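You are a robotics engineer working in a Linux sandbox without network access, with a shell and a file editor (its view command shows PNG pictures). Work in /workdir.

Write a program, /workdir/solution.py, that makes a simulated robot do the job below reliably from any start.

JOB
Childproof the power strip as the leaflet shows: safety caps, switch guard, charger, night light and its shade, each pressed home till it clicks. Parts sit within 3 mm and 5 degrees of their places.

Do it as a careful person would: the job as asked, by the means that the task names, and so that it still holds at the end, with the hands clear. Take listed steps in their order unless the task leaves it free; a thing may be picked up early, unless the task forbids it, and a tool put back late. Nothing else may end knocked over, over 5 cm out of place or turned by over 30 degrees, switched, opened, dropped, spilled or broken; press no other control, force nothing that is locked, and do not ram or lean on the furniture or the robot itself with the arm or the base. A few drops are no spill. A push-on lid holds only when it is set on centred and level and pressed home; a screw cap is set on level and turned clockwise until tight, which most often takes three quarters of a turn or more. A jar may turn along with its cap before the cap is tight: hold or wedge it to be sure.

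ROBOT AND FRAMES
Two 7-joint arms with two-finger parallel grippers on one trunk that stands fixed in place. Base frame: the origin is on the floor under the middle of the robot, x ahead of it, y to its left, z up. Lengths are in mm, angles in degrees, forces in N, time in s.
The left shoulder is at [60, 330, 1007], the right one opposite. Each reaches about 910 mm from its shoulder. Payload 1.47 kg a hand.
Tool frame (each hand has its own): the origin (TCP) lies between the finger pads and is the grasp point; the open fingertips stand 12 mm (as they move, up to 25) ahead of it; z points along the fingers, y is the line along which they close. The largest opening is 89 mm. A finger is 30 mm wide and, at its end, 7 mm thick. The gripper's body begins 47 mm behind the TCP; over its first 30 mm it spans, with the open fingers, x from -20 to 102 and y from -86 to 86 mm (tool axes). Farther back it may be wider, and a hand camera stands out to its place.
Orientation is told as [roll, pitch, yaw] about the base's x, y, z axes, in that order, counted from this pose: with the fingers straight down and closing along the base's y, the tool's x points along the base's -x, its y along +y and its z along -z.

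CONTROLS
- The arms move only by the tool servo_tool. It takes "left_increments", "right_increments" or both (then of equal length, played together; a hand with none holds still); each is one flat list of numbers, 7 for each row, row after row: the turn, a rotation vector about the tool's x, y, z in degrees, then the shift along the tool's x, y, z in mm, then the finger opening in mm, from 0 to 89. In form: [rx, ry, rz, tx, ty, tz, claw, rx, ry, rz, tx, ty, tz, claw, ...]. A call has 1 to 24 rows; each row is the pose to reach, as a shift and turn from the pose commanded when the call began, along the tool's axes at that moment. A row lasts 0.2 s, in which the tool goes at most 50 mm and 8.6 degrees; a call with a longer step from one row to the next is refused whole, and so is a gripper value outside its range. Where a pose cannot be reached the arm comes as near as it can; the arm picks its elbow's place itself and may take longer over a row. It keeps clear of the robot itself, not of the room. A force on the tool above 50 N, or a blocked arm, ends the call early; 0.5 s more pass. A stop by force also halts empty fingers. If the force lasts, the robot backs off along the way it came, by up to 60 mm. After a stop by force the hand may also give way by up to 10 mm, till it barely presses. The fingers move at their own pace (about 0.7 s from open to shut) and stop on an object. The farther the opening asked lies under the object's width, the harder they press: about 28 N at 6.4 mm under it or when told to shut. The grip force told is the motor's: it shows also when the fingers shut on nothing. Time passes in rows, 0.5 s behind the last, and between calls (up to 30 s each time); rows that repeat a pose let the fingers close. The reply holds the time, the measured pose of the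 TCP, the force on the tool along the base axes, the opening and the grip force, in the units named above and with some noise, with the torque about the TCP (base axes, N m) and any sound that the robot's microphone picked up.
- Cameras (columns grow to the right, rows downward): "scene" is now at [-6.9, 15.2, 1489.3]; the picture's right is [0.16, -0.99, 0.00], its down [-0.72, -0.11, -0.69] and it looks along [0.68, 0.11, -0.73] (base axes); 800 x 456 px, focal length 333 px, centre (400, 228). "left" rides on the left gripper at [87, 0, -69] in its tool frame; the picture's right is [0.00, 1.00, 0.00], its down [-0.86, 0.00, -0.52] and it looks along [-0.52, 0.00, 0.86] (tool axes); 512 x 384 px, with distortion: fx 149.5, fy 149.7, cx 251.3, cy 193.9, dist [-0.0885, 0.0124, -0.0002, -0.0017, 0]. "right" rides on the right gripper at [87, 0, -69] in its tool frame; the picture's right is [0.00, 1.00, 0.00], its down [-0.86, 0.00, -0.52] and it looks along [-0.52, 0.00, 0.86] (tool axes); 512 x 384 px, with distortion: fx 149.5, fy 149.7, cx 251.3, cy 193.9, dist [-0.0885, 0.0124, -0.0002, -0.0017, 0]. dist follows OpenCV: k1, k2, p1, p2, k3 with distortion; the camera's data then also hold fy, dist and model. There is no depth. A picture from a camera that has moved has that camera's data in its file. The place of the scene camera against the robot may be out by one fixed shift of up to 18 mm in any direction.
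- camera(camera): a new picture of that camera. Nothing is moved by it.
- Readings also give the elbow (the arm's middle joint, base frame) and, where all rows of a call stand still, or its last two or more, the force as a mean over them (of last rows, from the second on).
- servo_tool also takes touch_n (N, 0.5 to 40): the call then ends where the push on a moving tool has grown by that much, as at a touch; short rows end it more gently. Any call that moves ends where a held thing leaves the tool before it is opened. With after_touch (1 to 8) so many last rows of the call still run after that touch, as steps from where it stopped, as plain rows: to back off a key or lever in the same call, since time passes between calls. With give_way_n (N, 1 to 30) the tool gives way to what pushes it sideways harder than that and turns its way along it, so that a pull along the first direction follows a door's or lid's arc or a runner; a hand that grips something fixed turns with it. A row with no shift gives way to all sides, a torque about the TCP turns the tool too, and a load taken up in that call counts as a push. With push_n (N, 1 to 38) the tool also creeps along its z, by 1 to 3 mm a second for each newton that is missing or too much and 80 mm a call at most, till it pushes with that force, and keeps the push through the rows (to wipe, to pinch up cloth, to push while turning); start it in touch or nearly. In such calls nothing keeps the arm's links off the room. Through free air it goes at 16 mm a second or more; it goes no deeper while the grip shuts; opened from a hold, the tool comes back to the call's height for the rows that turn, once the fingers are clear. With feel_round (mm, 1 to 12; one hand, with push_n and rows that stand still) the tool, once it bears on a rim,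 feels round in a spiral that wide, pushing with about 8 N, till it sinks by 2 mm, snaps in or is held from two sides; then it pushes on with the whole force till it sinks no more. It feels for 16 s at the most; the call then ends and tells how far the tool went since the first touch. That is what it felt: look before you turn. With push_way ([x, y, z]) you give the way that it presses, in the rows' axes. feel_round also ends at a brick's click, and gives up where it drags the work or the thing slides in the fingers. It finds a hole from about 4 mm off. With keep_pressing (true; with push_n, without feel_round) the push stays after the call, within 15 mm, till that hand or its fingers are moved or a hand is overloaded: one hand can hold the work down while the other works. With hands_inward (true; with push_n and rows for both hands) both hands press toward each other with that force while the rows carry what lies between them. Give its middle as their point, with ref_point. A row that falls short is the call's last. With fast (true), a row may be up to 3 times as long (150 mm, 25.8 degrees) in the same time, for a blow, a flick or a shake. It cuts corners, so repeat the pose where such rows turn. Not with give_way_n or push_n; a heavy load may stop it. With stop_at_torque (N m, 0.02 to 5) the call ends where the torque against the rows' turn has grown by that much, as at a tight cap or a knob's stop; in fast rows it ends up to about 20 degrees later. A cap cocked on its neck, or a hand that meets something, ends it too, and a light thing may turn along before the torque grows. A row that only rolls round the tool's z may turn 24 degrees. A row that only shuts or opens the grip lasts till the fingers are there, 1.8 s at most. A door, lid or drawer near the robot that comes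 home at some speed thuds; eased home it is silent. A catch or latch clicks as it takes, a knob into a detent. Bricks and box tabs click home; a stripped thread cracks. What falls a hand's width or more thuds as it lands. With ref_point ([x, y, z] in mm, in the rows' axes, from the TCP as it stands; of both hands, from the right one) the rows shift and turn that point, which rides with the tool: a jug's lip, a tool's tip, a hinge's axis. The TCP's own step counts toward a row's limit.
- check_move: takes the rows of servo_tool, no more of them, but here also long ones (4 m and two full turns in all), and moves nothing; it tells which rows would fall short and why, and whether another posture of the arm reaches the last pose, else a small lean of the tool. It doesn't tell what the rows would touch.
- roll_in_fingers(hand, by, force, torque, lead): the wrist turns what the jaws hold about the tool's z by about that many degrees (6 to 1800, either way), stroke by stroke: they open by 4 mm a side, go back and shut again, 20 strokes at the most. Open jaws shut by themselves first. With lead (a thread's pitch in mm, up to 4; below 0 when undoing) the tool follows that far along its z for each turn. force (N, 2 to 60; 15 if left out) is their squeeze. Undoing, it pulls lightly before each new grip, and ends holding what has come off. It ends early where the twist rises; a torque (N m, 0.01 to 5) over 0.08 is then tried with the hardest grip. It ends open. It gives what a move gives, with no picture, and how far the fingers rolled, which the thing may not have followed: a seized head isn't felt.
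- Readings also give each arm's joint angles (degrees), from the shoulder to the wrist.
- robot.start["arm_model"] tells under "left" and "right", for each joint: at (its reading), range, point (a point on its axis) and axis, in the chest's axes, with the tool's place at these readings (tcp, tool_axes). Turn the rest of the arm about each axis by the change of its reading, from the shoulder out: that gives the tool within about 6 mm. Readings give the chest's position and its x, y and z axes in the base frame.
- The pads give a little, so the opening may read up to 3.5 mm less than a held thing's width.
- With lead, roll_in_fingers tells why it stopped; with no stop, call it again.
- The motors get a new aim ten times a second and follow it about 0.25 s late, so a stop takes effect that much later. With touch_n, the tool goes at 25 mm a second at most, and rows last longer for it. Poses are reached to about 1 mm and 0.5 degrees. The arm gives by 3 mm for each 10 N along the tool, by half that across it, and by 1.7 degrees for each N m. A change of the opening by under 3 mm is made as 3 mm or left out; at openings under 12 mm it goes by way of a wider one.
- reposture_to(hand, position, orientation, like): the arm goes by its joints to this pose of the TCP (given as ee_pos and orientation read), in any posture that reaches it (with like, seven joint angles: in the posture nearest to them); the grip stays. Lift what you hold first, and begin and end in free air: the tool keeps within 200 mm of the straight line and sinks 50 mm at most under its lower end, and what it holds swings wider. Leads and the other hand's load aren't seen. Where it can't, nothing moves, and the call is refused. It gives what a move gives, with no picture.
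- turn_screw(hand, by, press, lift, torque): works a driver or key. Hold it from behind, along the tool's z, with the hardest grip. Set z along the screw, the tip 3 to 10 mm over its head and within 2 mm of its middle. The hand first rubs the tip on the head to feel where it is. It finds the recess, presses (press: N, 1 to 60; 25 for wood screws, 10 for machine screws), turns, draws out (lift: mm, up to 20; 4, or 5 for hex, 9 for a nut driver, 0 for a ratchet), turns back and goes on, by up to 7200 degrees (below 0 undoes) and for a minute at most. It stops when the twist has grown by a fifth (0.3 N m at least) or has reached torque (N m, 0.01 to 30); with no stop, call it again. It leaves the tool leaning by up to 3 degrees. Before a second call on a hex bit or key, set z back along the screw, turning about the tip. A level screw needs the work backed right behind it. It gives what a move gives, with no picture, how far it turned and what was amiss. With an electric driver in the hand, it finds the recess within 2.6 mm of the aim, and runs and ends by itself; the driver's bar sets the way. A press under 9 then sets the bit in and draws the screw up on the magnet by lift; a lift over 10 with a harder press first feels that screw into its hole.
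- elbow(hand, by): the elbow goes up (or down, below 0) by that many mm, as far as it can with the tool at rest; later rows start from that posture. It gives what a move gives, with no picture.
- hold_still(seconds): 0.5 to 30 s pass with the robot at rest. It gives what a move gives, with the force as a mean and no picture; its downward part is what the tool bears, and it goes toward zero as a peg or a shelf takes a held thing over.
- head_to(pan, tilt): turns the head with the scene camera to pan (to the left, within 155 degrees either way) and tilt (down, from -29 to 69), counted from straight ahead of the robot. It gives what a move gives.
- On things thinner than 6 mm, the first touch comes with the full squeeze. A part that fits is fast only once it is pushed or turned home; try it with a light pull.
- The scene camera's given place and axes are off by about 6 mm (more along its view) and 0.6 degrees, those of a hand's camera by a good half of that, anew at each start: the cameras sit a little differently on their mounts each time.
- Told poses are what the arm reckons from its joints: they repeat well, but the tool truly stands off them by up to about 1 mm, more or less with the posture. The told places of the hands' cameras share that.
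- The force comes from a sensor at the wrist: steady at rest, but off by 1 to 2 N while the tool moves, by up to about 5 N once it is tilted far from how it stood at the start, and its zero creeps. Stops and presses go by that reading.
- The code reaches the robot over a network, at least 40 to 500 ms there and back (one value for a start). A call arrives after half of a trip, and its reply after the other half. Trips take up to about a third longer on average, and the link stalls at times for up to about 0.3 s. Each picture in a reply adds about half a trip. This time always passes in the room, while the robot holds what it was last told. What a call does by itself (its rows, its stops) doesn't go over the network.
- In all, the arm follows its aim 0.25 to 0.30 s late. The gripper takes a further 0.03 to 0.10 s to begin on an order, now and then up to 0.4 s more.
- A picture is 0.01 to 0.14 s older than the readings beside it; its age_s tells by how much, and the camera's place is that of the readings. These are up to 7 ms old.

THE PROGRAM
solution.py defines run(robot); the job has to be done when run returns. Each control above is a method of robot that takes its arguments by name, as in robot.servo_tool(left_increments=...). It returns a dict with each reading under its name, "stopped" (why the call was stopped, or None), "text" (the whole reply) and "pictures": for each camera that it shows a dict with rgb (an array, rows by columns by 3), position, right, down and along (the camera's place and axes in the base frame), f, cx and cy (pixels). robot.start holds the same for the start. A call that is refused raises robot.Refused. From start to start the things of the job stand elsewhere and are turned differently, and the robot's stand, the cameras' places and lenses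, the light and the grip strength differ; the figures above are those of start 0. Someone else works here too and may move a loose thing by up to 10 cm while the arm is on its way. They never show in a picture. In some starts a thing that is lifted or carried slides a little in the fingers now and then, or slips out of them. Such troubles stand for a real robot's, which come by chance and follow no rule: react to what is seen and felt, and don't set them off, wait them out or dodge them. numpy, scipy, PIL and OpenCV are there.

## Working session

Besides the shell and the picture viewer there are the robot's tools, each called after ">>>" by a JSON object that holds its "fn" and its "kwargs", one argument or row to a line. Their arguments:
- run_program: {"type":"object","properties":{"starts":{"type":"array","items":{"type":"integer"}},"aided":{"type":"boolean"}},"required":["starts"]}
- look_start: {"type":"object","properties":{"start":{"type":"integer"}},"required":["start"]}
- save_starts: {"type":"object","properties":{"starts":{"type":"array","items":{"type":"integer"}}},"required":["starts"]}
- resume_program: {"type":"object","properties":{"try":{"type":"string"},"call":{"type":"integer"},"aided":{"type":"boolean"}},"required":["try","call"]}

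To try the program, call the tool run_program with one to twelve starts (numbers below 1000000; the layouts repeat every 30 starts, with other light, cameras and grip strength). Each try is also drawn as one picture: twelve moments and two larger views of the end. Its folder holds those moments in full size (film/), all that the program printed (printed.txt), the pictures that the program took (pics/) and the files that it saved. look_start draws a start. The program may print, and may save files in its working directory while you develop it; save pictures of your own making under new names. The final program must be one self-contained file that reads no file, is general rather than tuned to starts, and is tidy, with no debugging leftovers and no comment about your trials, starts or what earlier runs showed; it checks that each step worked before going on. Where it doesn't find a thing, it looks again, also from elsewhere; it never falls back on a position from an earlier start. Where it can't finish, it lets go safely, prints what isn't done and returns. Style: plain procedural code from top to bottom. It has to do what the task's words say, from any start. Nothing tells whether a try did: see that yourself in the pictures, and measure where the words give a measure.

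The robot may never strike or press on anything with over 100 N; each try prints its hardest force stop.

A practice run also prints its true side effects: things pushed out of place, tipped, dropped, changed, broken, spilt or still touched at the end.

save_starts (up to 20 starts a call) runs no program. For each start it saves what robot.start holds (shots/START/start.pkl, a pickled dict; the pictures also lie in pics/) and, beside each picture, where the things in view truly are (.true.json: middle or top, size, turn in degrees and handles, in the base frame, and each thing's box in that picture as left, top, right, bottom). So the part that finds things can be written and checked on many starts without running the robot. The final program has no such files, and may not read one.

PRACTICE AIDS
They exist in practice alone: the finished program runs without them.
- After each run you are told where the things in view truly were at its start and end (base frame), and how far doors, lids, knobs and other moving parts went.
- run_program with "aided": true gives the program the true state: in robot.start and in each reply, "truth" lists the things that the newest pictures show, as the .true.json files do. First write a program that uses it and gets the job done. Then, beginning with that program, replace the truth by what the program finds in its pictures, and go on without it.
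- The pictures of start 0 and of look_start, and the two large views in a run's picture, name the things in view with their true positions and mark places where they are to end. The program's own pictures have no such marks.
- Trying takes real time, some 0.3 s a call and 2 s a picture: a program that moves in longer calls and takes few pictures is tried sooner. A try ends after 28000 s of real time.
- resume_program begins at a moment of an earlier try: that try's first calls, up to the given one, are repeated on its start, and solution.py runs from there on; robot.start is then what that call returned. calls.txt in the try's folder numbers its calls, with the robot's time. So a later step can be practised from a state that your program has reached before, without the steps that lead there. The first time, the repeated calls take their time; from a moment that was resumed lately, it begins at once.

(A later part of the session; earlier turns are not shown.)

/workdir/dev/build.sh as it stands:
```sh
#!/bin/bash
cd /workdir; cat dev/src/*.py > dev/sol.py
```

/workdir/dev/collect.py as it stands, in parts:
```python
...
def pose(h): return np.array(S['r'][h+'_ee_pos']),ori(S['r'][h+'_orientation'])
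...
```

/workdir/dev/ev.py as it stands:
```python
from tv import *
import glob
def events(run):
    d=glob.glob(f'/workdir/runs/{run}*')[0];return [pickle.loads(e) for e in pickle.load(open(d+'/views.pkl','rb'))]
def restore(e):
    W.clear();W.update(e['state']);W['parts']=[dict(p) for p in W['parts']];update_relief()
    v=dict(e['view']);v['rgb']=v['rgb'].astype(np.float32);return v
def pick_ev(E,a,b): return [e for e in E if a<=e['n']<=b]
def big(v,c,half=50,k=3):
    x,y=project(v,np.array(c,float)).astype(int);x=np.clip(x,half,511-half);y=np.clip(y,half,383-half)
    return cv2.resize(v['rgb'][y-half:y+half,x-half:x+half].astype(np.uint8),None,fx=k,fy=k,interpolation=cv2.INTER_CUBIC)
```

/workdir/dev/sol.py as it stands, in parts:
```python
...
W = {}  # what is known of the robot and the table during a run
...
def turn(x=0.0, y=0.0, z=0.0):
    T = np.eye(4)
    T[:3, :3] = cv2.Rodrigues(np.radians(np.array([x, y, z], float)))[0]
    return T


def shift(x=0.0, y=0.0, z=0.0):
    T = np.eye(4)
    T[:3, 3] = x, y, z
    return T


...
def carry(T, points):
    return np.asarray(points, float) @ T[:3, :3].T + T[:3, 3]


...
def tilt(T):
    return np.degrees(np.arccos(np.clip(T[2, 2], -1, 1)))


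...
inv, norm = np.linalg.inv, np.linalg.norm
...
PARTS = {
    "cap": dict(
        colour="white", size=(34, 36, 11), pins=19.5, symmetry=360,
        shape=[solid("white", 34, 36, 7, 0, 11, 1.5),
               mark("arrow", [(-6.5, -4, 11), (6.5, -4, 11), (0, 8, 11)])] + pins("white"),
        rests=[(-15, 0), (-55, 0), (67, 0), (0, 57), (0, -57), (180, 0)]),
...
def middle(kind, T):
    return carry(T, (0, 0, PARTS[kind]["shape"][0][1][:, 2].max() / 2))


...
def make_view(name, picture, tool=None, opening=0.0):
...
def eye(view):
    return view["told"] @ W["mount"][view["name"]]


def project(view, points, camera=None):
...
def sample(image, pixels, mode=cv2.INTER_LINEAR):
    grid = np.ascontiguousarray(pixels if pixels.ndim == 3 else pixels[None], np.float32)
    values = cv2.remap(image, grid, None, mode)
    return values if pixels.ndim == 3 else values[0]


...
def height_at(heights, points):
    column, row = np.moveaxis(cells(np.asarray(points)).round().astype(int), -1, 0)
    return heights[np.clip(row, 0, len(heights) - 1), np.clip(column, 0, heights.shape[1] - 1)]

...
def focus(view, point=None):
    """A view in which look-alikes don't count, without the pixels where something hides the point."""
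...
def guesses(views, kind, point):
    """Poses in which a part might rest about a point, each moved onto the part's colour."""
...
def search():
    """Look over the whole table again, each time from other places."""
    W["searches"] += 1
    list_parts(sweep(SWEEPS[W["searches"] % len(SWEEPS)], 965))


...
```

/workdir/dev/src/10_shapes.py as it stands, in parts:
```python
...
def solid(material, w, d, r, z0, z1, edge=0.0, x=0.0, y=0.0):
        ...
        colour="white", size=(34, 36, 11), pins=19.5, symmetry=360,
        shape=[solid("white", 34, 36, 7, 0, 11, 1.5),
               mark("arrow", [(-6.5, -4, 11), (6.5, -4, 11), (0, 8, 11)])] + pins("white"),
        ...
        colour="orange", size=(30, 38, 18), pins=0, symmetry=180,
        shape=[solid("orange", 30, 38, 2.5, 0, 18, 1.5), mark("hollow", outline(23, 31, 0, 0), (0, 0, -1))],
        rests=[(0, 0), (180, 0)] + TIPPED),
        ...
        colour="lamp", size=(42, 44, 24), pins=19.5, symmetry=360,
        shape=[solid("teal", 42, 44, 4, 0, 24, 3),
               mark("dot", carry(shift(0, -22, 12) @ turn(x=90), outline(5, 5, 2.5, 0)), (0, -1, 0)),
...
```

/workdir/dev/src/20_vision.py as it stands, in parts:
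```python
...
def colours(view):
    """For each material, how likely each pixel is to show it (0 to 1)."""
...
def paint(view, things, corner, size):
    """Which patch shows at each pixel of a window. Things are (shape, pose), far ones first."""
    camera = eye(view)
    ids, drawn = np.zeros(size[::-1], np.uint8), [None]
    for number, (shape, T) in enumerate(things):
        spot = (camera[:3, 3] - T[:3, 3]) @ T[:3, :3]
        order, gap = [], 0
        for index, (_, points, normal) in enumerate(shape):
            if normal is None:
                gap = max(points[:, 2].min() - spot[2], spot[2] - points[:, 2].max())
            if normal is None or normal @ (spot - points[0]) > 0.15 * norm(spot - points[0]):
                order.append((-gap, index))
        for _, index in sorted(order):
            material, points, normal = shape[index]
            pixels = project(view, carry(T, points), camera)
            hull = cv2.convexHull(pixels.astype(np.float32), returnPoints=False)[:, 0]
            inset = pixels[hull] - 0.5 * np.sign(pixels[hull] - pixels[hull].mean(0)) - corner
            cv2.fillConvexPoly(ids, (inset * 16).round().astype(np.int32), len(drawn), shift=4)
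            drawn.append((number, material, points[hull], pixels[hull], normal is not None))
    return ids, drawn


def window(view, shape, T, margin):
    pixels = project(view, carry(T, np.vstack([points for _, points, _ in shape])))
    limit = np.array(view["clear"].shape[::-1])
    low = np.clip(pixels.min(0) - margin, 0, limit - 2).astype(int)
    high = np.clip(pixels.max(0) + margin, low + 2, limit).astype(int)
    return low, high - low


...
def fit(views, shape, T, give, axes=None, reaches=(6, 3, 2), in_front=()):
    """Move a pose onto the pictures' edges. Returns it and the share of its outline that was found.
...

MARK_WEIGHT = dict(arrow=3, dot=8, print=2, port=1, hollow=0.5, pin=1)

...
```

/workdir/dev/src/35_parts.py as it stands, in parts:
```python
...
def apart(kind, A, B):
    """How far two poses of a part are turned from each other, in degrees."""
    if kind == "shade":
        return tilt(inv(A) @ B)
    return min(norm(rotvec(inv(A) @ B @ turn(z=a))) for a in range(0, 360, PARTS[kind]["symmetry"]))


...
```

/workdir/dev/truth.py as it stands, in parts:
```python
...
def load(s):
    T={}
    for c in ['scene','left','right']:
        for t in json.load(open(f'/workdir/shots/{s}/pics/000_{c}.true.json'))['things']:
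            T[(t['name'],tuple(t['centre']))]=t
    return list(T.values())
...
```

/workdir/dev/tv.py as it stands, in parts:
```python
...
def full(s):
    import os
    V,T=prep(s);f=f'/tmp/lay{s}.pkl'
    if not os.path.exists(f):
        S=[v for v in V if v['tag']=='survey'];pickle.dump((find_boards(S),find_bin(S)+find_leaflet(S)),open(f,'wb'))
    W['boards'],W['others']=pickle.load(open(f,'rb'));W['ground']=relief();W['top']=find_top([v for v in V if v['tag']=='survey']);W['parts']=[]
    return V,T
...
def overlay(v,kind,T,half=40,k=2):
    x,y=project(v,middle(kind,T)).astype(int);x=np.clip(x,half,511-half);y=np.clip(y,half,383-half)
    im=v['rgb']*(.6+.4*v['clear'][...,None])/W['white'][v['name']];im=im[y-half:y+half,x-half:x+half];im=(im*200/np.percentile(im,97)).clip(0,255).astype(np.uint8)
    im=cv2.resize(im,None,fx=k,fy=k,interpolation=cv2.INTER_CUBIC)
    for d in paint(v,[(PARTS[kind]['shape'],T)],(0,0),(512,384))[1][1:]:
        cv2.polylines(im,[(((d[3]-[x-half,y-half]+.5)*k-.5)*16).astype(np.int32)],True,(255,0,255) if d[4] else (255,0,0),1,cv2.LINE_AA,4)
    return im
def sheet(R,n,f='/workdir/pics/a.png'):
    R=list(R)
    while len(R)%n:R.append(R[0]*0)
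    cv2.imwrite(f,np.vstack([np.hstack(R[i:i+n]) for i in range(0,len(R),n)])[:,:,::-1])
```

View /workdir/start0/pics/000_scene.png

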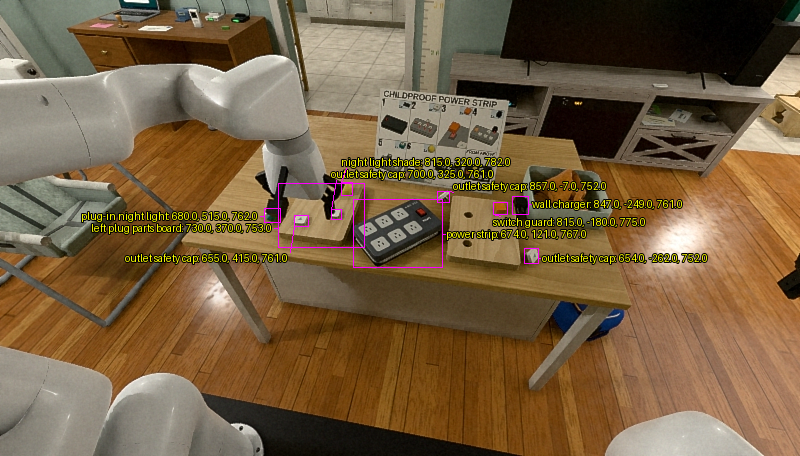

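```bash
cd /workdir; ls shots | tr '\n' ' '; ls shots/5 shots/5/pics; python - <<'E'
import json
d=json.load(open('shots/5/pics/000_scene.true.json'))
print(json.dumps(d)[:2500])
E
cat dev/truth.py; cat dev/t16.py; cat dev/t9.py
```

```text
0 1 10 11 12 13 14 15 16 17 18 19 2 20 21 22 23 24 25 26 27 28 29 3 4 5 6 7 8 9 shots/5:
pics
start.pkl

shots/5/pics:
000_left.json
000_left.png
000_left.true.json
000_right.json
000_right.png
000_right.true.json
000_scene.json
000_scene.png
000_scene.true.json
{"time_s": 0.0, "things": [{"name": "power strip", "centre": [660.0, 120.0, 767.0], "size": [236.0, 140.0, 55.0], "yaw": -90.0, "tilt": 0, "foot_top_z": [740.0, 795.0], "box": [334, 171, 432, 228]}, {"name": "outlet safety cap", "centre": [546.0, 502.0, 752.0], "size": [34.0, 36.0, 31.0], "yaw": 33.0, "tilt": 55, "foot_top_z": [728.0, 776.0], "box": [218, 212, 235, 230]}, {"name": "outlet safety cap", "centre": [547.0, 239.0, 752.0], "size": [34.0, 36.0, 31.0], "yaw": -96.0, "tilt": 57, "foot_top_z": [729.0, 775.0], "box": [325, 221, 341, 239]}, {"name": "outlet safety cap", "centre": [482.0, -166.0, 752.0], "size": [34.0, 36.0, 31.0], "yaw": -130.0, "tilt": 57, "foot_top_z": [729.0, 775.0], "box": [491, 260, 510, 279]}, {"name": "outlet safety cap", "centre": [653.0, -261.0, 752.0], "size": [34.0, 36.0, 31.0], "yaw": 86.0, "tilt": 57, "foot_top_z": [729.0, 775.0], "box": [527, 206, 542, 224]}, {"name": "switch guard", "centre": [715.0, -180.0, 775.0], "size": [30.0, 38.0, 18.0], "yaw": -78.0, "tilt": 0, "foot_top_z": [766.0, 784.0], "box": [500, 182, 509, 197]}, {"name": "wall charger", "centre": [675.0, -85.0, 777.0], "size": [38.0, 40.0, 62.0], "yaw": -84.0, "tilt": 0, "foot_top_z": [746.0, 808.0], "box": [457, 183, 475, 205]}, {"name": "plug-in night light", "centre": [676.0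, 428.0, 775.0], "size": [42.0, 44.0, 59.0], "yaw": -86.0, "tilt": 0, "foot_top_z": [746.0, 805.0], "box": [260, 172, 279, 189]}, {"name": "night light shade", "centre": [727.0, 338.0, 782.0], "size": [42.0, 42.0, 33.0], "yaw": -83.0, "tilt": 0, "foot_top_z": [766.0, 799.0], "box": [300, 162, 317, 179]}, {"name": "right plug parts board", "centre": [630.0, -130.0, 753.0], "size": [200.0, 260.0, 26.0], "yaw": -90.0, "tilt": 0, "foot_top_z": [740.0, 766.0], "box": [439, 177, 528, 267]}, {"name": "left plug parts board", "centre": [636.0, 377.0, 753.0], "size": [200.0, 260.0, 26.0], "yaw": -83.0, "tilt": 0, "foot_top_z": [740.0, 766.0], "box": [235, 163, 330, 242]}]}
import json,glob,sys
def load(s):
    T={}
    for c in ['scene','left','right']:
        for t in json.load(open(f'/workdir/shots/{s}/pics/000_{c}.true.json'))['things']:
            T[(t['name'],tuple(t['centre']))]=t
    return list(T.values())
if __name__=='__main__':
  for s in range(30):
    print('---',s)
    for t in sorted(load(s),key=lambda t:t['name']):
        print('  ',t['name'][:22].ljust(22),[int(x) for x in t['centre']],[int(x) for x in t['size']],t['yaw'],t['tilt'],[int(x) for x in t['foot_top_z']],{k:v for k,v in t.items() if k not in('name','centre','size','yaw','tilt','foot_top_z','box')} or '')
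from tv import *
from truth import load as tl
GO=dict(cap=[shift(*p) for p in((-30,-34),(26,-34),(82,-34),(26,34))],guard=[shift(*SWITCH)],charger=[shift(82,34)],light=[shift(-30,34)],shade=[shift(-30,34,24)])
def truepose(k,t,sg=1):
    tl_=t['tilt'];rest={0:(0,0),57:(0,57*sg),55:(-55,0),67:(67,0),46:(-46,0),48:(0,48*sg),135:(135*sg,0)}.get(tl_,(-tl_,0) if tl_<20 else (tl_*sg,0))
    T=turn(z=t['yaw'])@turn(*rest);return shift(*(t['centre']-carry(T,(0,0,CZ[k]))))@T
def setup(s,sg=1):
    T=tl(s);W.clear();W.update(table=740.,parts=[],boards=[],others=[])
    for t in T:
        P=shift(*t['centre'][:2])@turn(z=t['yaw']);n=t['name'];k=n.split()[-1]
        if k=='strip':W['strip']=raised(P,786)
        elif k=='board':W['boards'].append(raised(P,766)@turn(z=90))
        elif k=='bin':W['others'].append((BIN,raised(P,815)@turn(z=90)))
        elif k in PARTS:W['parts'].append(dict(kind=k,pose=truepose(k,t,sg),sure=True))
    W['others'].append((LEAFLET,shift(935,W['strip'][1,3],740)))
    W['ground']=relief();W['bulk']=widened(W['ground'],50);p=table_points(2,0);W['top']=np.uint8((p[...,0]>420)&(abs(p[...,1]-W['strip'][1,3])<600))
def desc(w):
    if w is None: return 'NONE'
    t=w['target'];lean=lambda p:round(180-tilt(p['pose']@w['grasp']))
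    return f"{'G' if 'goal' in t else 'S' if 'board' in t else 'B'}{w['hand'][0]}({w['cost']:.1f} {lean(w['start'])}>{lean(t)}{' w%d'%w['width'] if 'rough' in t else ''})"
if __name__=='__main__':
  for s in (range(30) if len(sys.argv)<2 else map(int,sys.argv[1:])):
    setup(s,1 if s%2 else -1);o=f"{s} b{len(W['boards'])}";t0=time.time()
    for k in GO:
        goals=list(GO[k])
        for p in [p for p in W['parts'] if p['kind']==k]:
            o+=f" |{k[:2]}{round(tilt(p['pose']))}"
            for it in range(4):
                w=plan(p,goals) or plan_shunt(p,0);o+=' '+desc(w)
                if w is None: break
                p['pose']=w['target']['pose']
                if 'goal' in w['target']: goals=[g for g in goals if g is not w['target']['goal']];break
    print(o,round(time.time()-t0),'s',flush=True)
from tv import *
R=[];rng=np.random.default_rng(0)
for s in (STARTS if len(sys.argv)<2 else map(int,sys.argv[1:])):
    V,T=full(s)
    b=[t for t in T if 'bin' in t['name']][0];print('start',s,'bin',(W['others'][0][1][:2,3]-b['centre'][:2]).round(),rotvec(W['others'][0][1]).round()[2])
    for t in T:
        vs=[v for v in V if v['tag'][0]=='part' and v['tag'][1]==t]
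        if len(vs)<2: continue
        k=t['name'].split()[-1];c=np.array(t['centre'])+rng.normal(0,5,3);c[2]=t['centre'][2]+4;t0=time.time()
        vs=[focus(v,c) for v in vs]
        P,q,lead=recognise(vs,k,guesses(vs,k,c))
        e=carry(P,(0,0,CZ[k]))-t['centre'];per=PARTS[k]['symmetry'];dy=(np.degrees(np.arctan2(P[1,0],P[0,0]))-t['yaw']+per/2)%per-per/2
        bad=norm(e)>2.5 or abs(tilt(P)-t['tilt'])>4 or (abs(dy)>4 and abs(P[2,0])<.95)
        print('  ','BAD' if bad else '   ',k.ljust(7),e.round(1),'tilt',t['tilt'],round(tilt(P)),'dyaw',round(dy,1),'q',round(q,2),'lead',round(min(lead,999)),round(time.time()-t0,1),'s')
        if bad or len(sys.argv)>1: R+=[overlay(v,k,P) for v in vs]
sheet(R[:64],8)
```

```bash
cd /workdir; ls pics | head -40; python - <<'E'
import sys;sys.path.insert(0,'dev')
from tv import *
R=[]
for s in (0,1,3,7,13,16,19,21,24,28):
    V,T=full(s)
    Lf=W['others'][-1][1]
    best=None
    for v in V:
        if v['name']=='scene': continue
        c=carry(Lf,(60,0,130)); e=eye(v); d=c-e[:3,3]
        px=project(v,c[None])[0]
        if d@e[:3,2]/norm(d)>0.5 and 0<px[0]<512 and 0<px[1]<250:
            sc=norm(d)/(d@e[:3,2]/norm(d))
            if best is None or sc<best[0]: best=(sc,v)
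    v=best[1]
    u,w=np.meshgrid(np.linspace(215,-215,430),np.linspace(1,0,300))
    P=np.stack([w*140,u,w*265],-1)
    R.append(sample(v['rgb'],project(v,carry(Lf,P))).astype(np.uint8))
sheet(R[:9],3)
E
```

```text
a.png
b.png
m0.png
m1.png
m2.pngTraceback (most recent call last):
  File "<stdin>", line 15, in <module>
TypeError: 'NoneType' object is not subscriptable
```

View /workdir/pics/a.png

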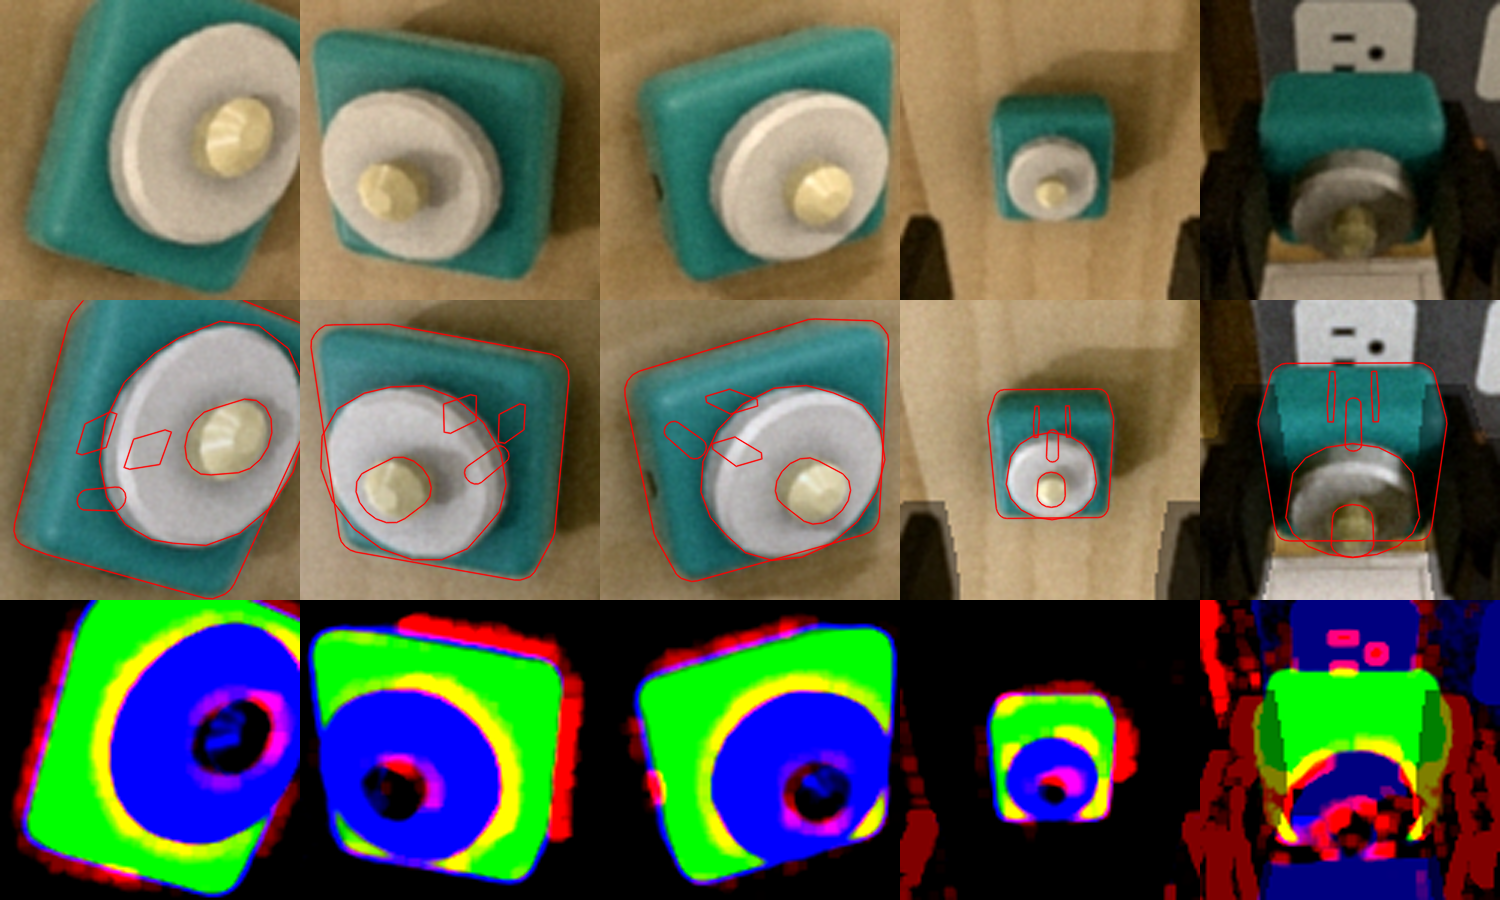

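```bash
cd /workdir; python - <<'E'
import sys;sys.path.insert(0,'dev')
from tv import *
from truth import load as tl
R=[]
W.update(mount=dict(scene=np.eye(4)))
for s in range(30):
    st=pickle.load(open(f'shots/{s}/start.pkl','rb'))
    v=make_view('scene',st['pictures']['scene'])
    y=[t for t in tl(s) if t['name']=='power strip'][0]['centre'][1]
    x=[t for t in tl(s) if t['name']=='power strip'][0]['centre'][0]
    u,w=np.meshgrid(np.linspace(260,-260,300),np.linspace(1.1,-0.3,220))
    P=np.stack([930+w*140,y+u,740+w*265],-1)
    R.append(sample(v['rgb'],project(v,P),cv2.INTER_CUBIC).clip(0,255).astype(np.uint8))
sheet(R,6)
E
```

```text
(no output)
```

View /workdir/pics/a.png

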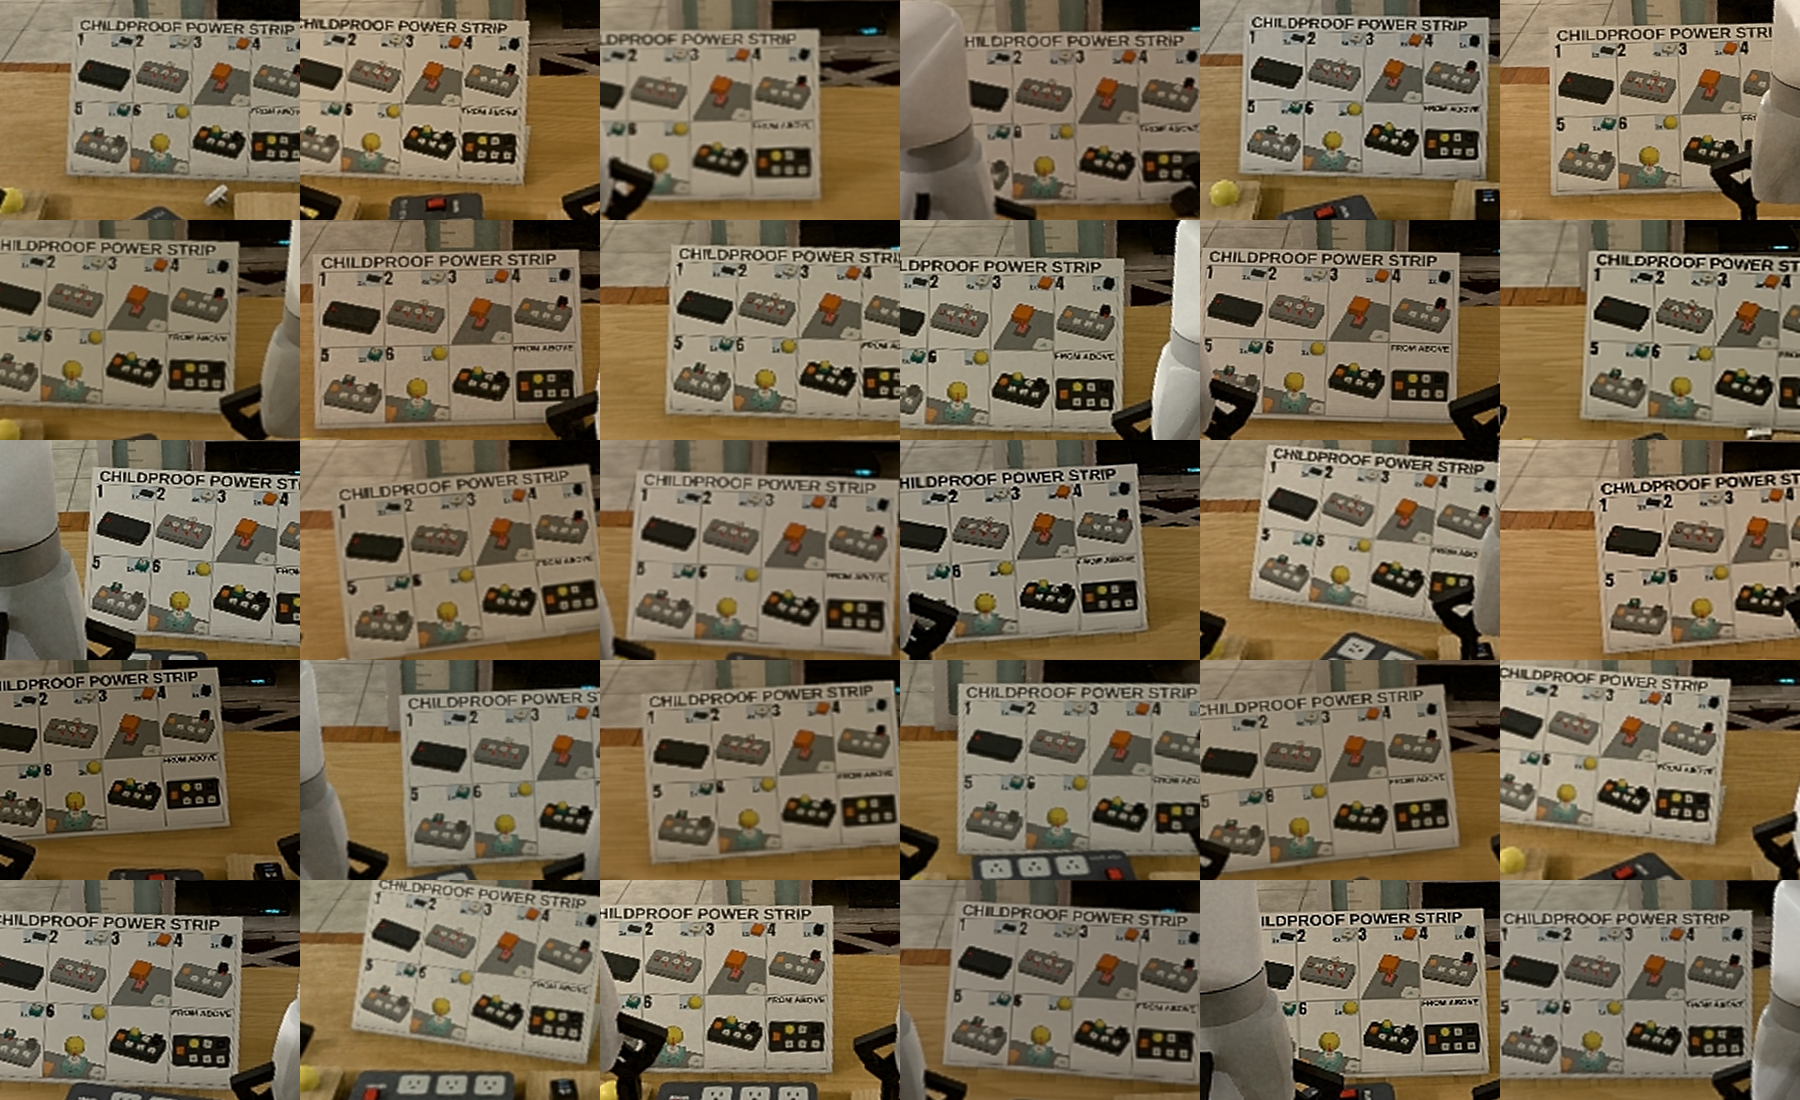

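```bash
cd /workdir; python - <<'E'
import re
def sub(f,a,b,n=1):
    s=open(f).read(); assert s.count(a)>=1,(f,a); open(f,'w').write(s.replace(a,b) if n==0 else s.replace(a,b,n))
f='dev/src/10_shapes.py'
f0='dev/src/00_head.py'
sub(f,'solid("white", 34, 36, 7, 0, 11, 1.5)','solid("white", 34, 36, 7, 0, 11, 2)')
sub(f,'solid("orange", 30, 38, 2.5, 0, 18, 1.5)','solid("orange", 30, 38, 2.5, 0, 18, 2.3)')
sub(f,'solid("teal", 42, 44, 4, 0, 24, 3)','solid("teal", 42, 44, 4.7, 0, 24, 4)')
f='dev/src/20_vision.py'
sub(f,'drawn.append((number, material, points[hull], pixels[hull], normal is not None))','drawn.append((number, material, points[hull], pixels[hull], normal is not None or points[:, 2].max() <= 0))')
s=open(f).read()
a=s.index('MARK_WEIGHT =');b=len(s)
print(s[a:])
E
cat dev/t19.py; cat dev/collect.py | head -60
```

```text
MARK_WEIGHT = dict(arrow=3, dot=8, print=2, port=1, hollow=0.5, pin=1)


def likeness(views, kind, T):
    """How well the colours bear out a part's pose: (a sum over its pixels, that sum's share of the most)."""
    shape, total, area = PARTS[kind]["shape"], 0.0, 1e-6
    for view in views:
        (x, y), (w, h) = window(view, shape, T, 1)
        ids, drawn = paint(view, [(shape, T)], (x, y), (w, h))
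        ids *= view["clear"][y:y + h, x:x + w]
        for index, (_, material, _, _, flat) in enumerate(drawn[1:], 1):
            covered = ids == index
            votes = 2 * colours(view)[material][y:y + h, x:x + w][covered] - 1
            total += MARK_WEIGHT.get(material, 1) * votes.sum()
            if flat:
                total += (2 * colours(view)["metal"][y:y + h, x:x + w][covered] - 1).sum()
            area += len(votes)
    return total, total / area


from ev import *
E=pick_ev(events('013'),613,632);R=[];R2=[];R3=[];vs=[]
for e in E:
    v=restore(e);t=[t for t in e['truth'] if t['name'].endswith('light')][0];c=np.array(t['centre']);print(e['n'],e['where'],t['centre'],t['yaw'])
    P=shift(*c)@turn(z=t['yaw'])@shift(z=-9.5);f=focus(v,c);vs.append(f)
    R.append(big(v,c));R2.append(overlay(v,'light',P,50,3));R3.append(big(dict(v,rgb=np.dstack([f['maps'][k] for k in('dot','teal','white')])*255*(.5+.5*f['clear'][...,None])),c))
    print([np.round(likeness([f],'light',P@turn(z=a)),2) for a in(0,90,180,270)],fit([f],PARTS['light']['shape'],P,(8,8,.5,0,0,10))[1]);r=recognise([f],'light',guesses([f],'light',c));print(r[0][:3,3],rotvec(r[0]),r[1:])
sheet(R+R2+R3,len(R))
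import numpy as np, pickle, os, sys, time
from scipy.spatial.transform import Rotation as Rot
R0=np.diag([-1.,1,-1])
def ori(rpy): return Rot.from_euler('xyz',rpy,degrees=True).as_matrix()@R0
def rpy(R): return Rot.from_matrix(R@R0).as_euler('xyz',degrees=True)
def rv(axis,deg): return Rot.from_rotvec(np.array(axis,float)/np.linalg.norm(axis)*np.radians(deg)).as_matrix()
S={}
def pose(h): return np.array(S['r'][h+'_ee_pos']),ori(S['r'][h+'_orientation'])
def brief(h):
    r=S['r'];print('  ',round(r['t'],1),h,r[h+'_ee_pos'],r[h+'_orientation'],'F',r[h+'_force'],'T',r[h+'_wrist_torque'],'w',r[h+'_grip_width'],r[h+'_grasp_force'],'stop',r['stopped'],{k:v for k,v in r.items() if 'sound' in k or 'heard' in k})
def move(robot,h,p,R,g,step=45,n=None,**kw):
    for it in range(6):
        p0,Rc=pose(h)
        d=Rc.T@(np.array(p,float)-p0); w=Rot.from_matrix(Rc.T@R).as_rotvec(degrees=True)
        m=max(1,int(np.ceil(max(np.linalg.norm(d)/step,np.linalg.norm(w)/8))),n or 1)
        rows=[]
        for i in range(1,min(m,24)+1): rows+=list(w*i/m)+list(d*i/m)+[g]
        S['r']=robot.servo_tool(**{h+'_increments':[float(x) for x in rows]},**kw)
        if m<=24 or S['r']['stopped']: break
    brief(h)
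    return S['r']
def tool(yaw,pitch=0): # pitch>0: fingers point away from the camera side
    return rv([0,0,1],yaw)@rv([0,1,0],-pitch)@R0
def view(robot,h,target,R,dist,off=0):
    c=np.array([87,0,-69.]);a=rv([0,1,0],off)@np.array([-.52,0,.855])
    p=np.array(target)-R@(c+a*dist)
    move(robot,h,p,R,89)
    return robot.camera(camera=h)
SH={'left':np.array([60.,330,1007]),'right':np.array([60.,-330,1007])}
LO=np.array([-175,-116,-175,-3,-175,-95,-175.]);HI=np.array([175,118,175,181,175,178,175.])
def Ry(a):
    c,s=np.cos(a),np.sin(a);o=np.zeros_like(c)
    return np.stack([c,o,s,o,o+1,o,-s,o,c],-1).reshape(np.shape(a)+(3,3))
def Rz(a):
    c,s=np.cos(a),np.sin(a);o=np.zeros_like(c)
    return np.stack([c,-s,o,s,c,o,o,o,o+1],-1).reshape(np.shape(a)+(3,3))
def ik(h,p,R):
    q7=np.radians(np.arange(-171,172,3.))
    R6=R@np.diag([-1.,-1,1])@Rz(-q7)
    W=p-R6@np.array([-76,0,246.8]);v=W-SH[h];d=np.linalg.norm(v,axis=1);u=v/d[:,None]
    c=(d*d-297.67**2-351.16**2)/(2*297.67*351.16)
    q4=np.arccos(np.clip(c,-1,1))+np.radians(22.91)
    e=np.array([52.5,0,293])+Ry(q4)@np.array([-77.5,0,342.5]);be=np.arctan2(e[:,0],e[:,2])
    y6=R6[:,:,1];uy=(u*y6).sum(1);e1=y6-uy[:,None]*u;n1=np.linalg.norm(e1,axis=1)+1e-9;e1/=n1[:,None];e2=np.cross(u,e1)
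    cf=-uy/np.tan(q4-be)/n1;ok=(abs(c)<1)&(abs(cf)<=1);cf=np.clip(cf,-1,1)
    Q=[];El=[];Ws=[]
    for s in(1,-1):
        m=cf[:,None]*e1+s*np.sqrt(1-cf*cf)[:,None]*e2
        R3=np.stack([m,np.cross(u,m),u],-1)@Ry(-be)
        A=np.swapaxes(R3@Ry(q4),1,2)@R6
        q5=np.arctan2(-A[:,0,1],A[:,1,1]);q6=np.arctan2(-A[:,2,0],A[:,2,2])
        for t in(1,-1):
            q2=t*np.arccos(np.clip(R3[:,2,2],-1,1));q1=np.arctan2(t*R3[:,1,2],t*R3[:,0,2]);q3=np.arctan2(t*R3[:,2,1],-t*R3[:,2,0])
            q=np.degrees(np.stack([q1,q2,q3,q4,q5,q6,q7],1))
            if h=='left': q[:,::2]*=-1
            k=ok&(q>LO+3).all(1)&(q<HI-3).all(1)
            Q.append(q[k]);El.append((SH[h]+R3@np.array([52.5,0,293]))[k]);Ws.append(W[k])
    return np.vstack(Q),np.vstack(El),np.vstack(Ws)
def best(h,p,R):
    Q,E,W=ik(h,np.array(p,float),R)
```

```bash
cd /workdir; cat > dev/ed.py <<'E'
def sub(f,a,b):
    f='/workdir/dev/'+f if not f.startswith('/') else f
    s=open(f).read(); assert s.count(a)==1,(f,s.count(a),a); open(f,'w').write(s.replace(a,b))
def deffn(f,name,text):
    """replace a top-level function"""
    import re
    f='/workdir/dev/'+f;s=open(f).read()
    m=re.search(r'^(@functools.cache\n)?def '+name+r'\(.*?(?=\n\n\n|\n*\Z)',s,re.S|re.M);assert m,name
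    if text is None: s=s[:m.start()]+s[m.end():].lstrip('\n')
    else: s=s[:m.start()]+text.strip('\n')+s[m.end():]
    open(f,'w').write(s)
E
python - <<'E'
import sys;sys.path.insert(0,'dev')
from ed import *
sub('src/20_vision.py','drawn.append((number, material, points[hull], pixels[hull], normal is not None or points[:, 2].max() <= 0))','drawn.append((number, material, points[hull], pixels[hull], index))')
sub('src/20_vision.py','''MARK_WEIGHT = dict(arrow=3, dot=8, print=2, port=1, hollow=0.5, pin=1)
''','''MARK_WEIGHT = dict(arrow=3, dot=8, print=2, hollow=0.5)


def shown(kind, T):
    """A part's shape, without the pins if they are sunk in a hole."""
    sunk = PARTS[kind]["pins"] and tilt(T) < 8 and T[2, 3] < height_at(W["ground"], T[:3, 3]) + 5
    return PARTS[kind]["shape"][:-3] if sunk else PARTS[kind]["shape"]
''')
deffn('src/20_vision.py','likeness','''
def likeness(views, kind, T):
    """How well the colours bear out a part's pose.

    Returns a sum over its pixels, the share of its body that agrees (-1 to 1)
    and the evidence of its marks and pins alone in square mm.
    """
    shape, body, marks, keying, area = shown(kind, T), 0.0, 0.0, 0.0, 1e-6
    for view in views:
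        (x, y), (w, h) = window(view, shape, T, 1)
        ids, drawn = paint(view, [(shape, T)], (x, y), (w, h))
        ids *= view["clear"][y:y + h, x:x + w]
        pixel_area = (norm(eye(view)[:3, 3] - T[:3, 3]) / view["focal"][0]) ** 2
        for number, (*_, index) in enumerate(drawn[1:], 1):
            (material, points, normal), covered = shape[index], ids == number
            own, any_part = ((2 * colours(view)[m][y:y + h, x:x + w][covered] - 1).sum() for m in (material, "metal"))
            own *= MARK_WEIGHT.get(material, 1)
            body += own if normal is None else any_part
            marks += 0 if normal is None else own
            keying += own * pixel_area * (normal is not None or points[:, 2].max() <= 0)
            area += covered.sum()
    return body + marks, body / area, keying
''')
deffn('src/35_parts.py','recognise','''
def spun(kind, T, angle, poses):
    """A pose spun about the part's own axis, and eased into a resting pose if one is like it."""
    centre = middle(kind, T)
    T = T @ turn(z=angle)
    rest = min(poses, key=lambda P: apart(kind, P, T) + 4 * abs(middle(kind, P)[2] - centre[2]))
    return shift(*(centre - middle(kind, rest))[:2]) @ rest if apart(kind, rest, T) < 20 else T


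def recognise(views, kind, poses):
    """The best of these poses once fitted: (pose, quality up to 1, the lead of its marks over its rivals')."""
    def refine(T, leaning=False):
        T, share = fit(views, shown(kind, T), T, (8, 8, 8, 12, 12, 10) if leaning else (8, 8, 0.5, 0, 0, 10))
        total, fraction, keying = likeness(views, kind, T)
        return dict(pose=T, share=share, fraction=fraction, leaning=leaning, keying=keying + 100 * share,
                    score=total + 0.2 * abs(total) * (share - 1))

    def ranked(fits):
        return sorted(fits, key=lambda found: -found["score"])

    chosen = []
    for T in sorted(poses, key=lambda T: -likeness(views, kind, T)[0]):
        if len(chosen) < 14 and all(apart(kind, T, other) > 25 or abs(T[2, 3] - other[2, 3]) > 8 for other in chosen):
            chosen.append(T)
    fits = ranked(refine(T) for T in chosen)
    if fits[0]["share"] < 0.8:
        leaning = ranked(refine(found["pose"], True) for found in fits[:5])
        if leaning[0]["share"] > fits[0]["share"] + 0.15:
            fits = ranked(leaning + fits)
    best = fits[0]
    if PARTS[kind]["pins"]:
        fits += [refine(best["pose"] @ turn(z=a) if best["leaning"] else spun(kind, best["pose"], a, poses), best["leaning"])
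                 for a in (90, 180, 270)]
    fits = [found for found in fits if found["fraction"] > best["fraction"] - 0.15 and found["share"] > best["share"] - 0.3]
    keyed = max(fits, key=lambda found: found["keying"])
    alike = [found for found in fits if apart(kind, keyed["pose"], found["pose"]) < 45]
    rivals = [found["keying"] for found in fits if apart(kind, keyed["pose"], found["pose"]) >= 45]
    best = ranked(alike)[0]
    return best["pose"], min(best["share"], best["fraction"]), keyed["keying"] - max(rivals, default=-np.inf)
''')
E
sed -i 's/(255,0,255) if d\[4\] else (255,0,0)/(255,0,255) if PARTS[kind]["shape"][d[4]][2] is not None else (255,0,0)/' dev/tv.py
bash dev/build.sh; cd dev; time python t9.py 2>&1 | cut -c1-110
```

```text
start 0 bin [1. 1.] -0.0
       cap     [0.  0.2 1.1] tilt 0 0 dyaw 0.7 q 0.86 lead 123 0.5 s
       cap     [-0.   0.4  0.7] tilt 0 0 dyaw -0.0 q 0.92 lead 116 0.5 s
       cap     [-0.4  0.9  0.1] tilt 57 57 dyaw -0.1 q 0.78 lead 113 0.5 s
       guard   [ 0.   0.5 -0.3] tilt 0 0 dyaw -0.1 q 0.92 lead 742 0.4 s
       charger [-0.4  0.3  0.6] tilt 90 90 dyaw 2.3 q 0.78 lead 43 0.5 s
       light   [-0.5  0.4  0.7] tilt 46 46 dyaw 0.9 q 0.82 lead 233 0.8 s
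       shade   [-0.1  0.3  1.2] tilt 0 0 dyaw -0.2 q 1.0 lead 999 0.3 s
start 1 bin [2. 1.] 0.0
       cap     [0.1 1.4 0.7] tilt 57 57 dyaw -0.3 q 0.74 lead 56 0.7 s
       cap     [0.8 1.3 0.7] tilt 16 15 dyaw -0.1 q 0.87 lead 168 0.6 s
       cap     [0.3 0.4 0.8] tilt 0 0 dyaw -0.2 q 0.9 lead 168 0.5 s
       cap     [0.4 0.9 0.3] tilt 55 55 dyaw 2.0 q 0.73 lead 165 0.7 s
       guard   [-0.4  0.6  0.2] tilt 0 0 dyaw -0.1 q 0.92 lead 683 0.3 s
       charger [0.5 0.  0.2] tilt 0 0 dyaw 0.3 q 0.42 lead 427 0.6 s
       light   [-0.2  1.   0.1] tilt 90 90 dyaw -179.5 q 0.86 lead 89 0.8 s
       shade   [0.2 1.3 1.6] tilt 0 0 dyaw -0.2 q 0.99 lead 999 0.3 s
start 3 bin [-0. -1.] -0.0
       cap     [ 0.1 -0.2  0.8] tilt 0 0 dyaw 0.3 q 0.9 lead 157 0.5 s
       cap     [-0.2 -0.2  0.4] tilt 0 0 dyaw -0.1 q 0.88 lead 125 0.5 s
       cap     [ 0.  -1.   0.6] tilt 55 55 dyaw 0.1 q 0.74 lead 37 0.7 s
   BAD cap     [-0.2  0.9  3.4] tilt 57 67 dyaw -78.3 q 0.41 lead 49 0.6 s
       guard   [-0.4 -1.4  0.2] tilt 0 0 dyaw 0.0 q 0.94 lead 700 0.3 s
   BAD charger [3.8 5.4 6.9] tilt 77 180 dyaw 125.0 q 0.64 lead 9 0.5 s
       light   [ 0.1 -0.1  0.5] tilt 46 46 dyaw -0.2 q 0.81 lead 208 0.8 s
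       shade   [-0.1 -0.1  1. ] tilt 0 0 dyaw 0.1 q 0.99 lead 999 0.3 s
start 7 bin [ 0. -0.] -180.0
       cap     [-0.1 -0.2  0.7] tilt 0 0 dyaw 0.1 q 0.88 lead 160 0.5 s
       cap     [-0.1 -0.3  0.6] tilt 0 0 dyaw -0.1 q 0.89 lead 115 0.5 s
   BAD cap     [ 0.8 -3.5  3.8] tilt 57 180 dyaw 8.5 q 0.5 lead 62 0.7 s
       cap     [-0.  -0.   0.8] tilt 0 0 dyaw 0.1 q 0.86 lead 141 0.5 s
       guard   [-0.8 -0.7  0.2] tilt 0 0 dyaw 0.1 q 0.97 lead 703 0.3 s
       charger [-0.3 -0.5  0.1] tilt 90 90 dyaw -40.2 q 0.73 lead 4 0.5 s
       light   [-0.6 -0.3 -0.2] tilt 90 90 dyaw 0.4 q 0.83 lead 384 0.8 s
       shade   [-0.3 -0.4  1.1] tilt 0 0 dyaw -0.5 q 0.99 lead 999 0.3 s
start 13 bin [ 0. -1.] 0.0
       cap     [-0.1 -0.   0.2] tilt 57 57 dyaw -0.6 q 0.71 lead 28 0.7 s
       cap     [0.2 0.6 0.1] tilt 57 57 dyaw 0.2 q 0.91 lead 145 0.5 s
       cap     [-0.5 -0.8  0.4] tilt 0 0 dyaw 0.7 q 0.92 lead 181 0.5 s
       cap     [-0.4 -0.4 -0.1] tilt 57 57 dyaw 0.1 q 0.79 lead 7 0.5 s
       guard   [-0.5 -0.6 -0.2] tilt 0 0 dyaw 0.5 q 0.96 lead 698 0.3 s
       charger [-0.3 -0.9 -0.2] tilt 0 0 dyaw 0.4 q 0.48 lead 453 0.5 s
       light   [-0.   0.4 -0.4] tilt 90 90 dyaw 13.3 q 0.87 lead 97 0.8 s
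       shade   [0.1 0.1 1.4] tilt 0 0 dyaw -0.4 q 0.99 lead 999 0.3 s
start 16 bin [ 1. -1.] -0.0
       cap     [ 0.  -0.3 -0.5] tilt 16 15 dyaw -0.3 q 0.89 lead 93 0.5 s
       cap     [0.6 0.1 0.7] tilt 55 55 dyaw 0.6 q 0.8 lead 253 0.5 s
       cap     [ 0.3 -0.8  0.7] tilt 0 0 dyaw -0.7 q 0.91 lead 85 0.5 s
       cap     [ 0.6 -0.4  0.4] tilt 67 67 dyaw 0.6 q 0.68 lead 147 0.8 s
       guard   [ 0.2 -0.9  0.2] tilt 0 0 dyaw 0.0 q 0.92 lead 723 0.3 s
       charger [ 0.5 -0.8  0.1] tilt 0 1 dyaw -0.1 q 0.49 lead 412 0.5 s
       light   [ 0.6 -0.9  0.3] tilt 0 0 dyaw -0.0 q 0.86 lead 8 0.8 s
       shade   [ 0.3 -0.9  1.1] tilt 0 0 dyaw -0.1 q 0.99 lead 999 0.3 s
start 19 bin [1. 0.] 0.0
       cap     [ 1.  -0.3  0.2] tilt 57 57 dyaw -0.7 q 0.81 lead 179 0.5 s
       cap     [ 0.7 -0.1  0.1] tilt 57 57 dyaw 0.6 q 0.88 lead 125 0.5 s
   BAD cap     [0.  0.  0.3] tilt 57 55 dyaw -89.2 q 0.52 lead 27 0.6 s
       cap     [0.3 0.4 0.5] tilt 0 0 dyaw -0.4 q 0.9 lead 95 0.5 s
       guard   [ 0.3 -0.7  0. ] tilt 0 0 dyaw 0.0 q 0.95 lead 689 0.3 s
       charger [ 0.  -0.3 -0.2] tilt 90 90 dyaw -0.6 q 0.69 lead 2 0.4 s
   BAD light   [ 0.4  0.1 -0.1] tilt 48 48 dyaw -179.3 q 0.84 lead 4 0.8 s
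       shade   [ 0.4 -0.2  1. ] tilt 0 0 dyaw -0.3 q 0.99 lead 999 0.3 s
start 21 bin [ 3. -1.] 1.0
       cap     [ 1.2  0.8 -0.1] tilt 57 57 dyaw 0.0 q 0.77 lead 158 0.5 s
       cap     [ 0.7  1.  -0.2] tilt 57 57 dyaw 0.3 q 0.74 lead 141 0.5 s
       cap     [ 0.5 -0.2  0.2] tilt 57 57 dyaw 0.1 q 0.86 lead 119 0.5 s
       cap     [0.3 0.4 0. ] tilt 57 57 dyaw 0.6 q 0.57 lead 184 0.5 s
       guard   [ 0.5 -0.1 -0. ] tilt 0 0 dyaw -0.1 q 0.98 lead 704 0.3 s
       charger [ 0.5 -0.1  0.1] tilt 0 0 dyaw -0.2 q 0.56 lead 395 0.5 s
   BAD light   [ 0.6  0.7 -2.6] tilt 90 90 dyaw -94.6 q 0.82 lead 209 0.8 s
       shade   [0.8 0.2 0. ] tilt 0 0 dyaw 0.2 q 0.98 lead 999 0.3 s
start 24 bin [1. 1.] 0.0
       cap     [0.1 0.7 0.6] tilt 0 0 dyaw -0.2 q 0.9 lead 136 0.5 s
       cap     [0.4 0.3 0.2] tilt 57 57 dyaw -0.2 q 0.9 lead 165 0.5 s
       cap     [0.5 0.5 1.1] tilt 0 0 dyaw -0.9 q 0.9 lead 113 0.5 s
       cap     [-0.2  0.4  0.2] tilt 57 57 dyaw -0.7 q 0.68 lead 144 0.6 s
       guard   [-0.2 -0.4  0.4] tilt 0 0 dyaw -0.2 q 0.95 lead 695 0.3 s
       charger [ 0.6 -0.3  0.2] tilt 0 0 dyaw -0.2 q 0.5 lead 463 0.5 s
       light   [0.3 0.1 1. ] tilt 135 135 dyaw 0.7 q 0.88 lead 23 0.8 s
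       shade   [ 0.4 -0.   1.1] tilt 0 0 dyaw -0.0 q 0.99 lead 999 0.3 s
start 28 bin [-1. -0.] -0.0
       cap     [ 0.  -0.6  0.4] tilt 57 57 dyaw 0.1 q 0.88 lead 39 0.5 s
       cap     [-0.3 -1.3  0.8] tilt 0 0 dyaw 0.3 q 0.87 lead 78 0.5 s
       cap     [-0.  -1.   0.7] tilt 67 67 dyaw 0.3 q 0.76 lead 999 0.6 s
       cap     [-0.7 -0.2  0.5] tilt 57 57 dyaw 0.8 q 0.74 lead 52 0.5 s
       guard   [-0.4 -0.9  0.5] tilt 0 0 dyaw -0.3 q 0.88 lead 684 0.3 s
       charger [-0.7 -0.9 -0.1] tilt 90 90 dyaw 12.1 q 0.71 lead 16 0.4 s
       light   [-0.3 -0.6 -0. ] tilt 90 90 dyaw 39.1 q 0.83 lead 173 0.7 s
       shade   [-0.3 -1.2  1.2] tilt 0 0 dyaw 0.0 q 0.98 lead 999 0.3 s
real	1m0.817s
user	0m59.963s
sys	0m1.288s
```

```bash
cd /workdir/dev; cat > t21.py <<'E'
from tv import *
R=[];rng=np.random.default_rng(0)
for s,k,ti in [(3,'cap',57),(3,'charger',77),(7,'cap',57),(19,'cap',57),(19,'light',48),(21,'light',90),(7,'charger',90),(19,'charger',90),(1,'charger',0),(28,'charger',90)]:
    V,T=full(s)
    t=[t for t in T if t['name'].endswith(k) and t['tilt']==ti][-1]
    vs=[v for v in V if v['tag'][0]=='part' and v['tag'][1]==t]
    c=np.array(t['centre'],float);c[2]+=4
    vs=[focus(v,c) for v in vs]
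    P,q,lead=recognise(vs,k,guesses(vs,k,c));print(s,k,t['yaw'],round(q,2),round(lead),np.round(likeness(vs,k,P),2))
    R+=[big(v,c,30,3) for v in vs]+[overlay(v,k,P,30,3) for v in vs]
sheet(R,8)
E
python t21.py
```

```text
3 cap 50.0 0.69 2 [ 864.56    0.69 -245.46]Traceback (most recent call last):
  File "/workdir/dev/t21.py", line 10, in <module>
    R+=[big(v,c,30,3) for v in vs]+[overlay(v,k,P,30,3) for v in vs]
        ^^^
NameError: name 'big' is not defined. Did you mean: 'bin'?
```

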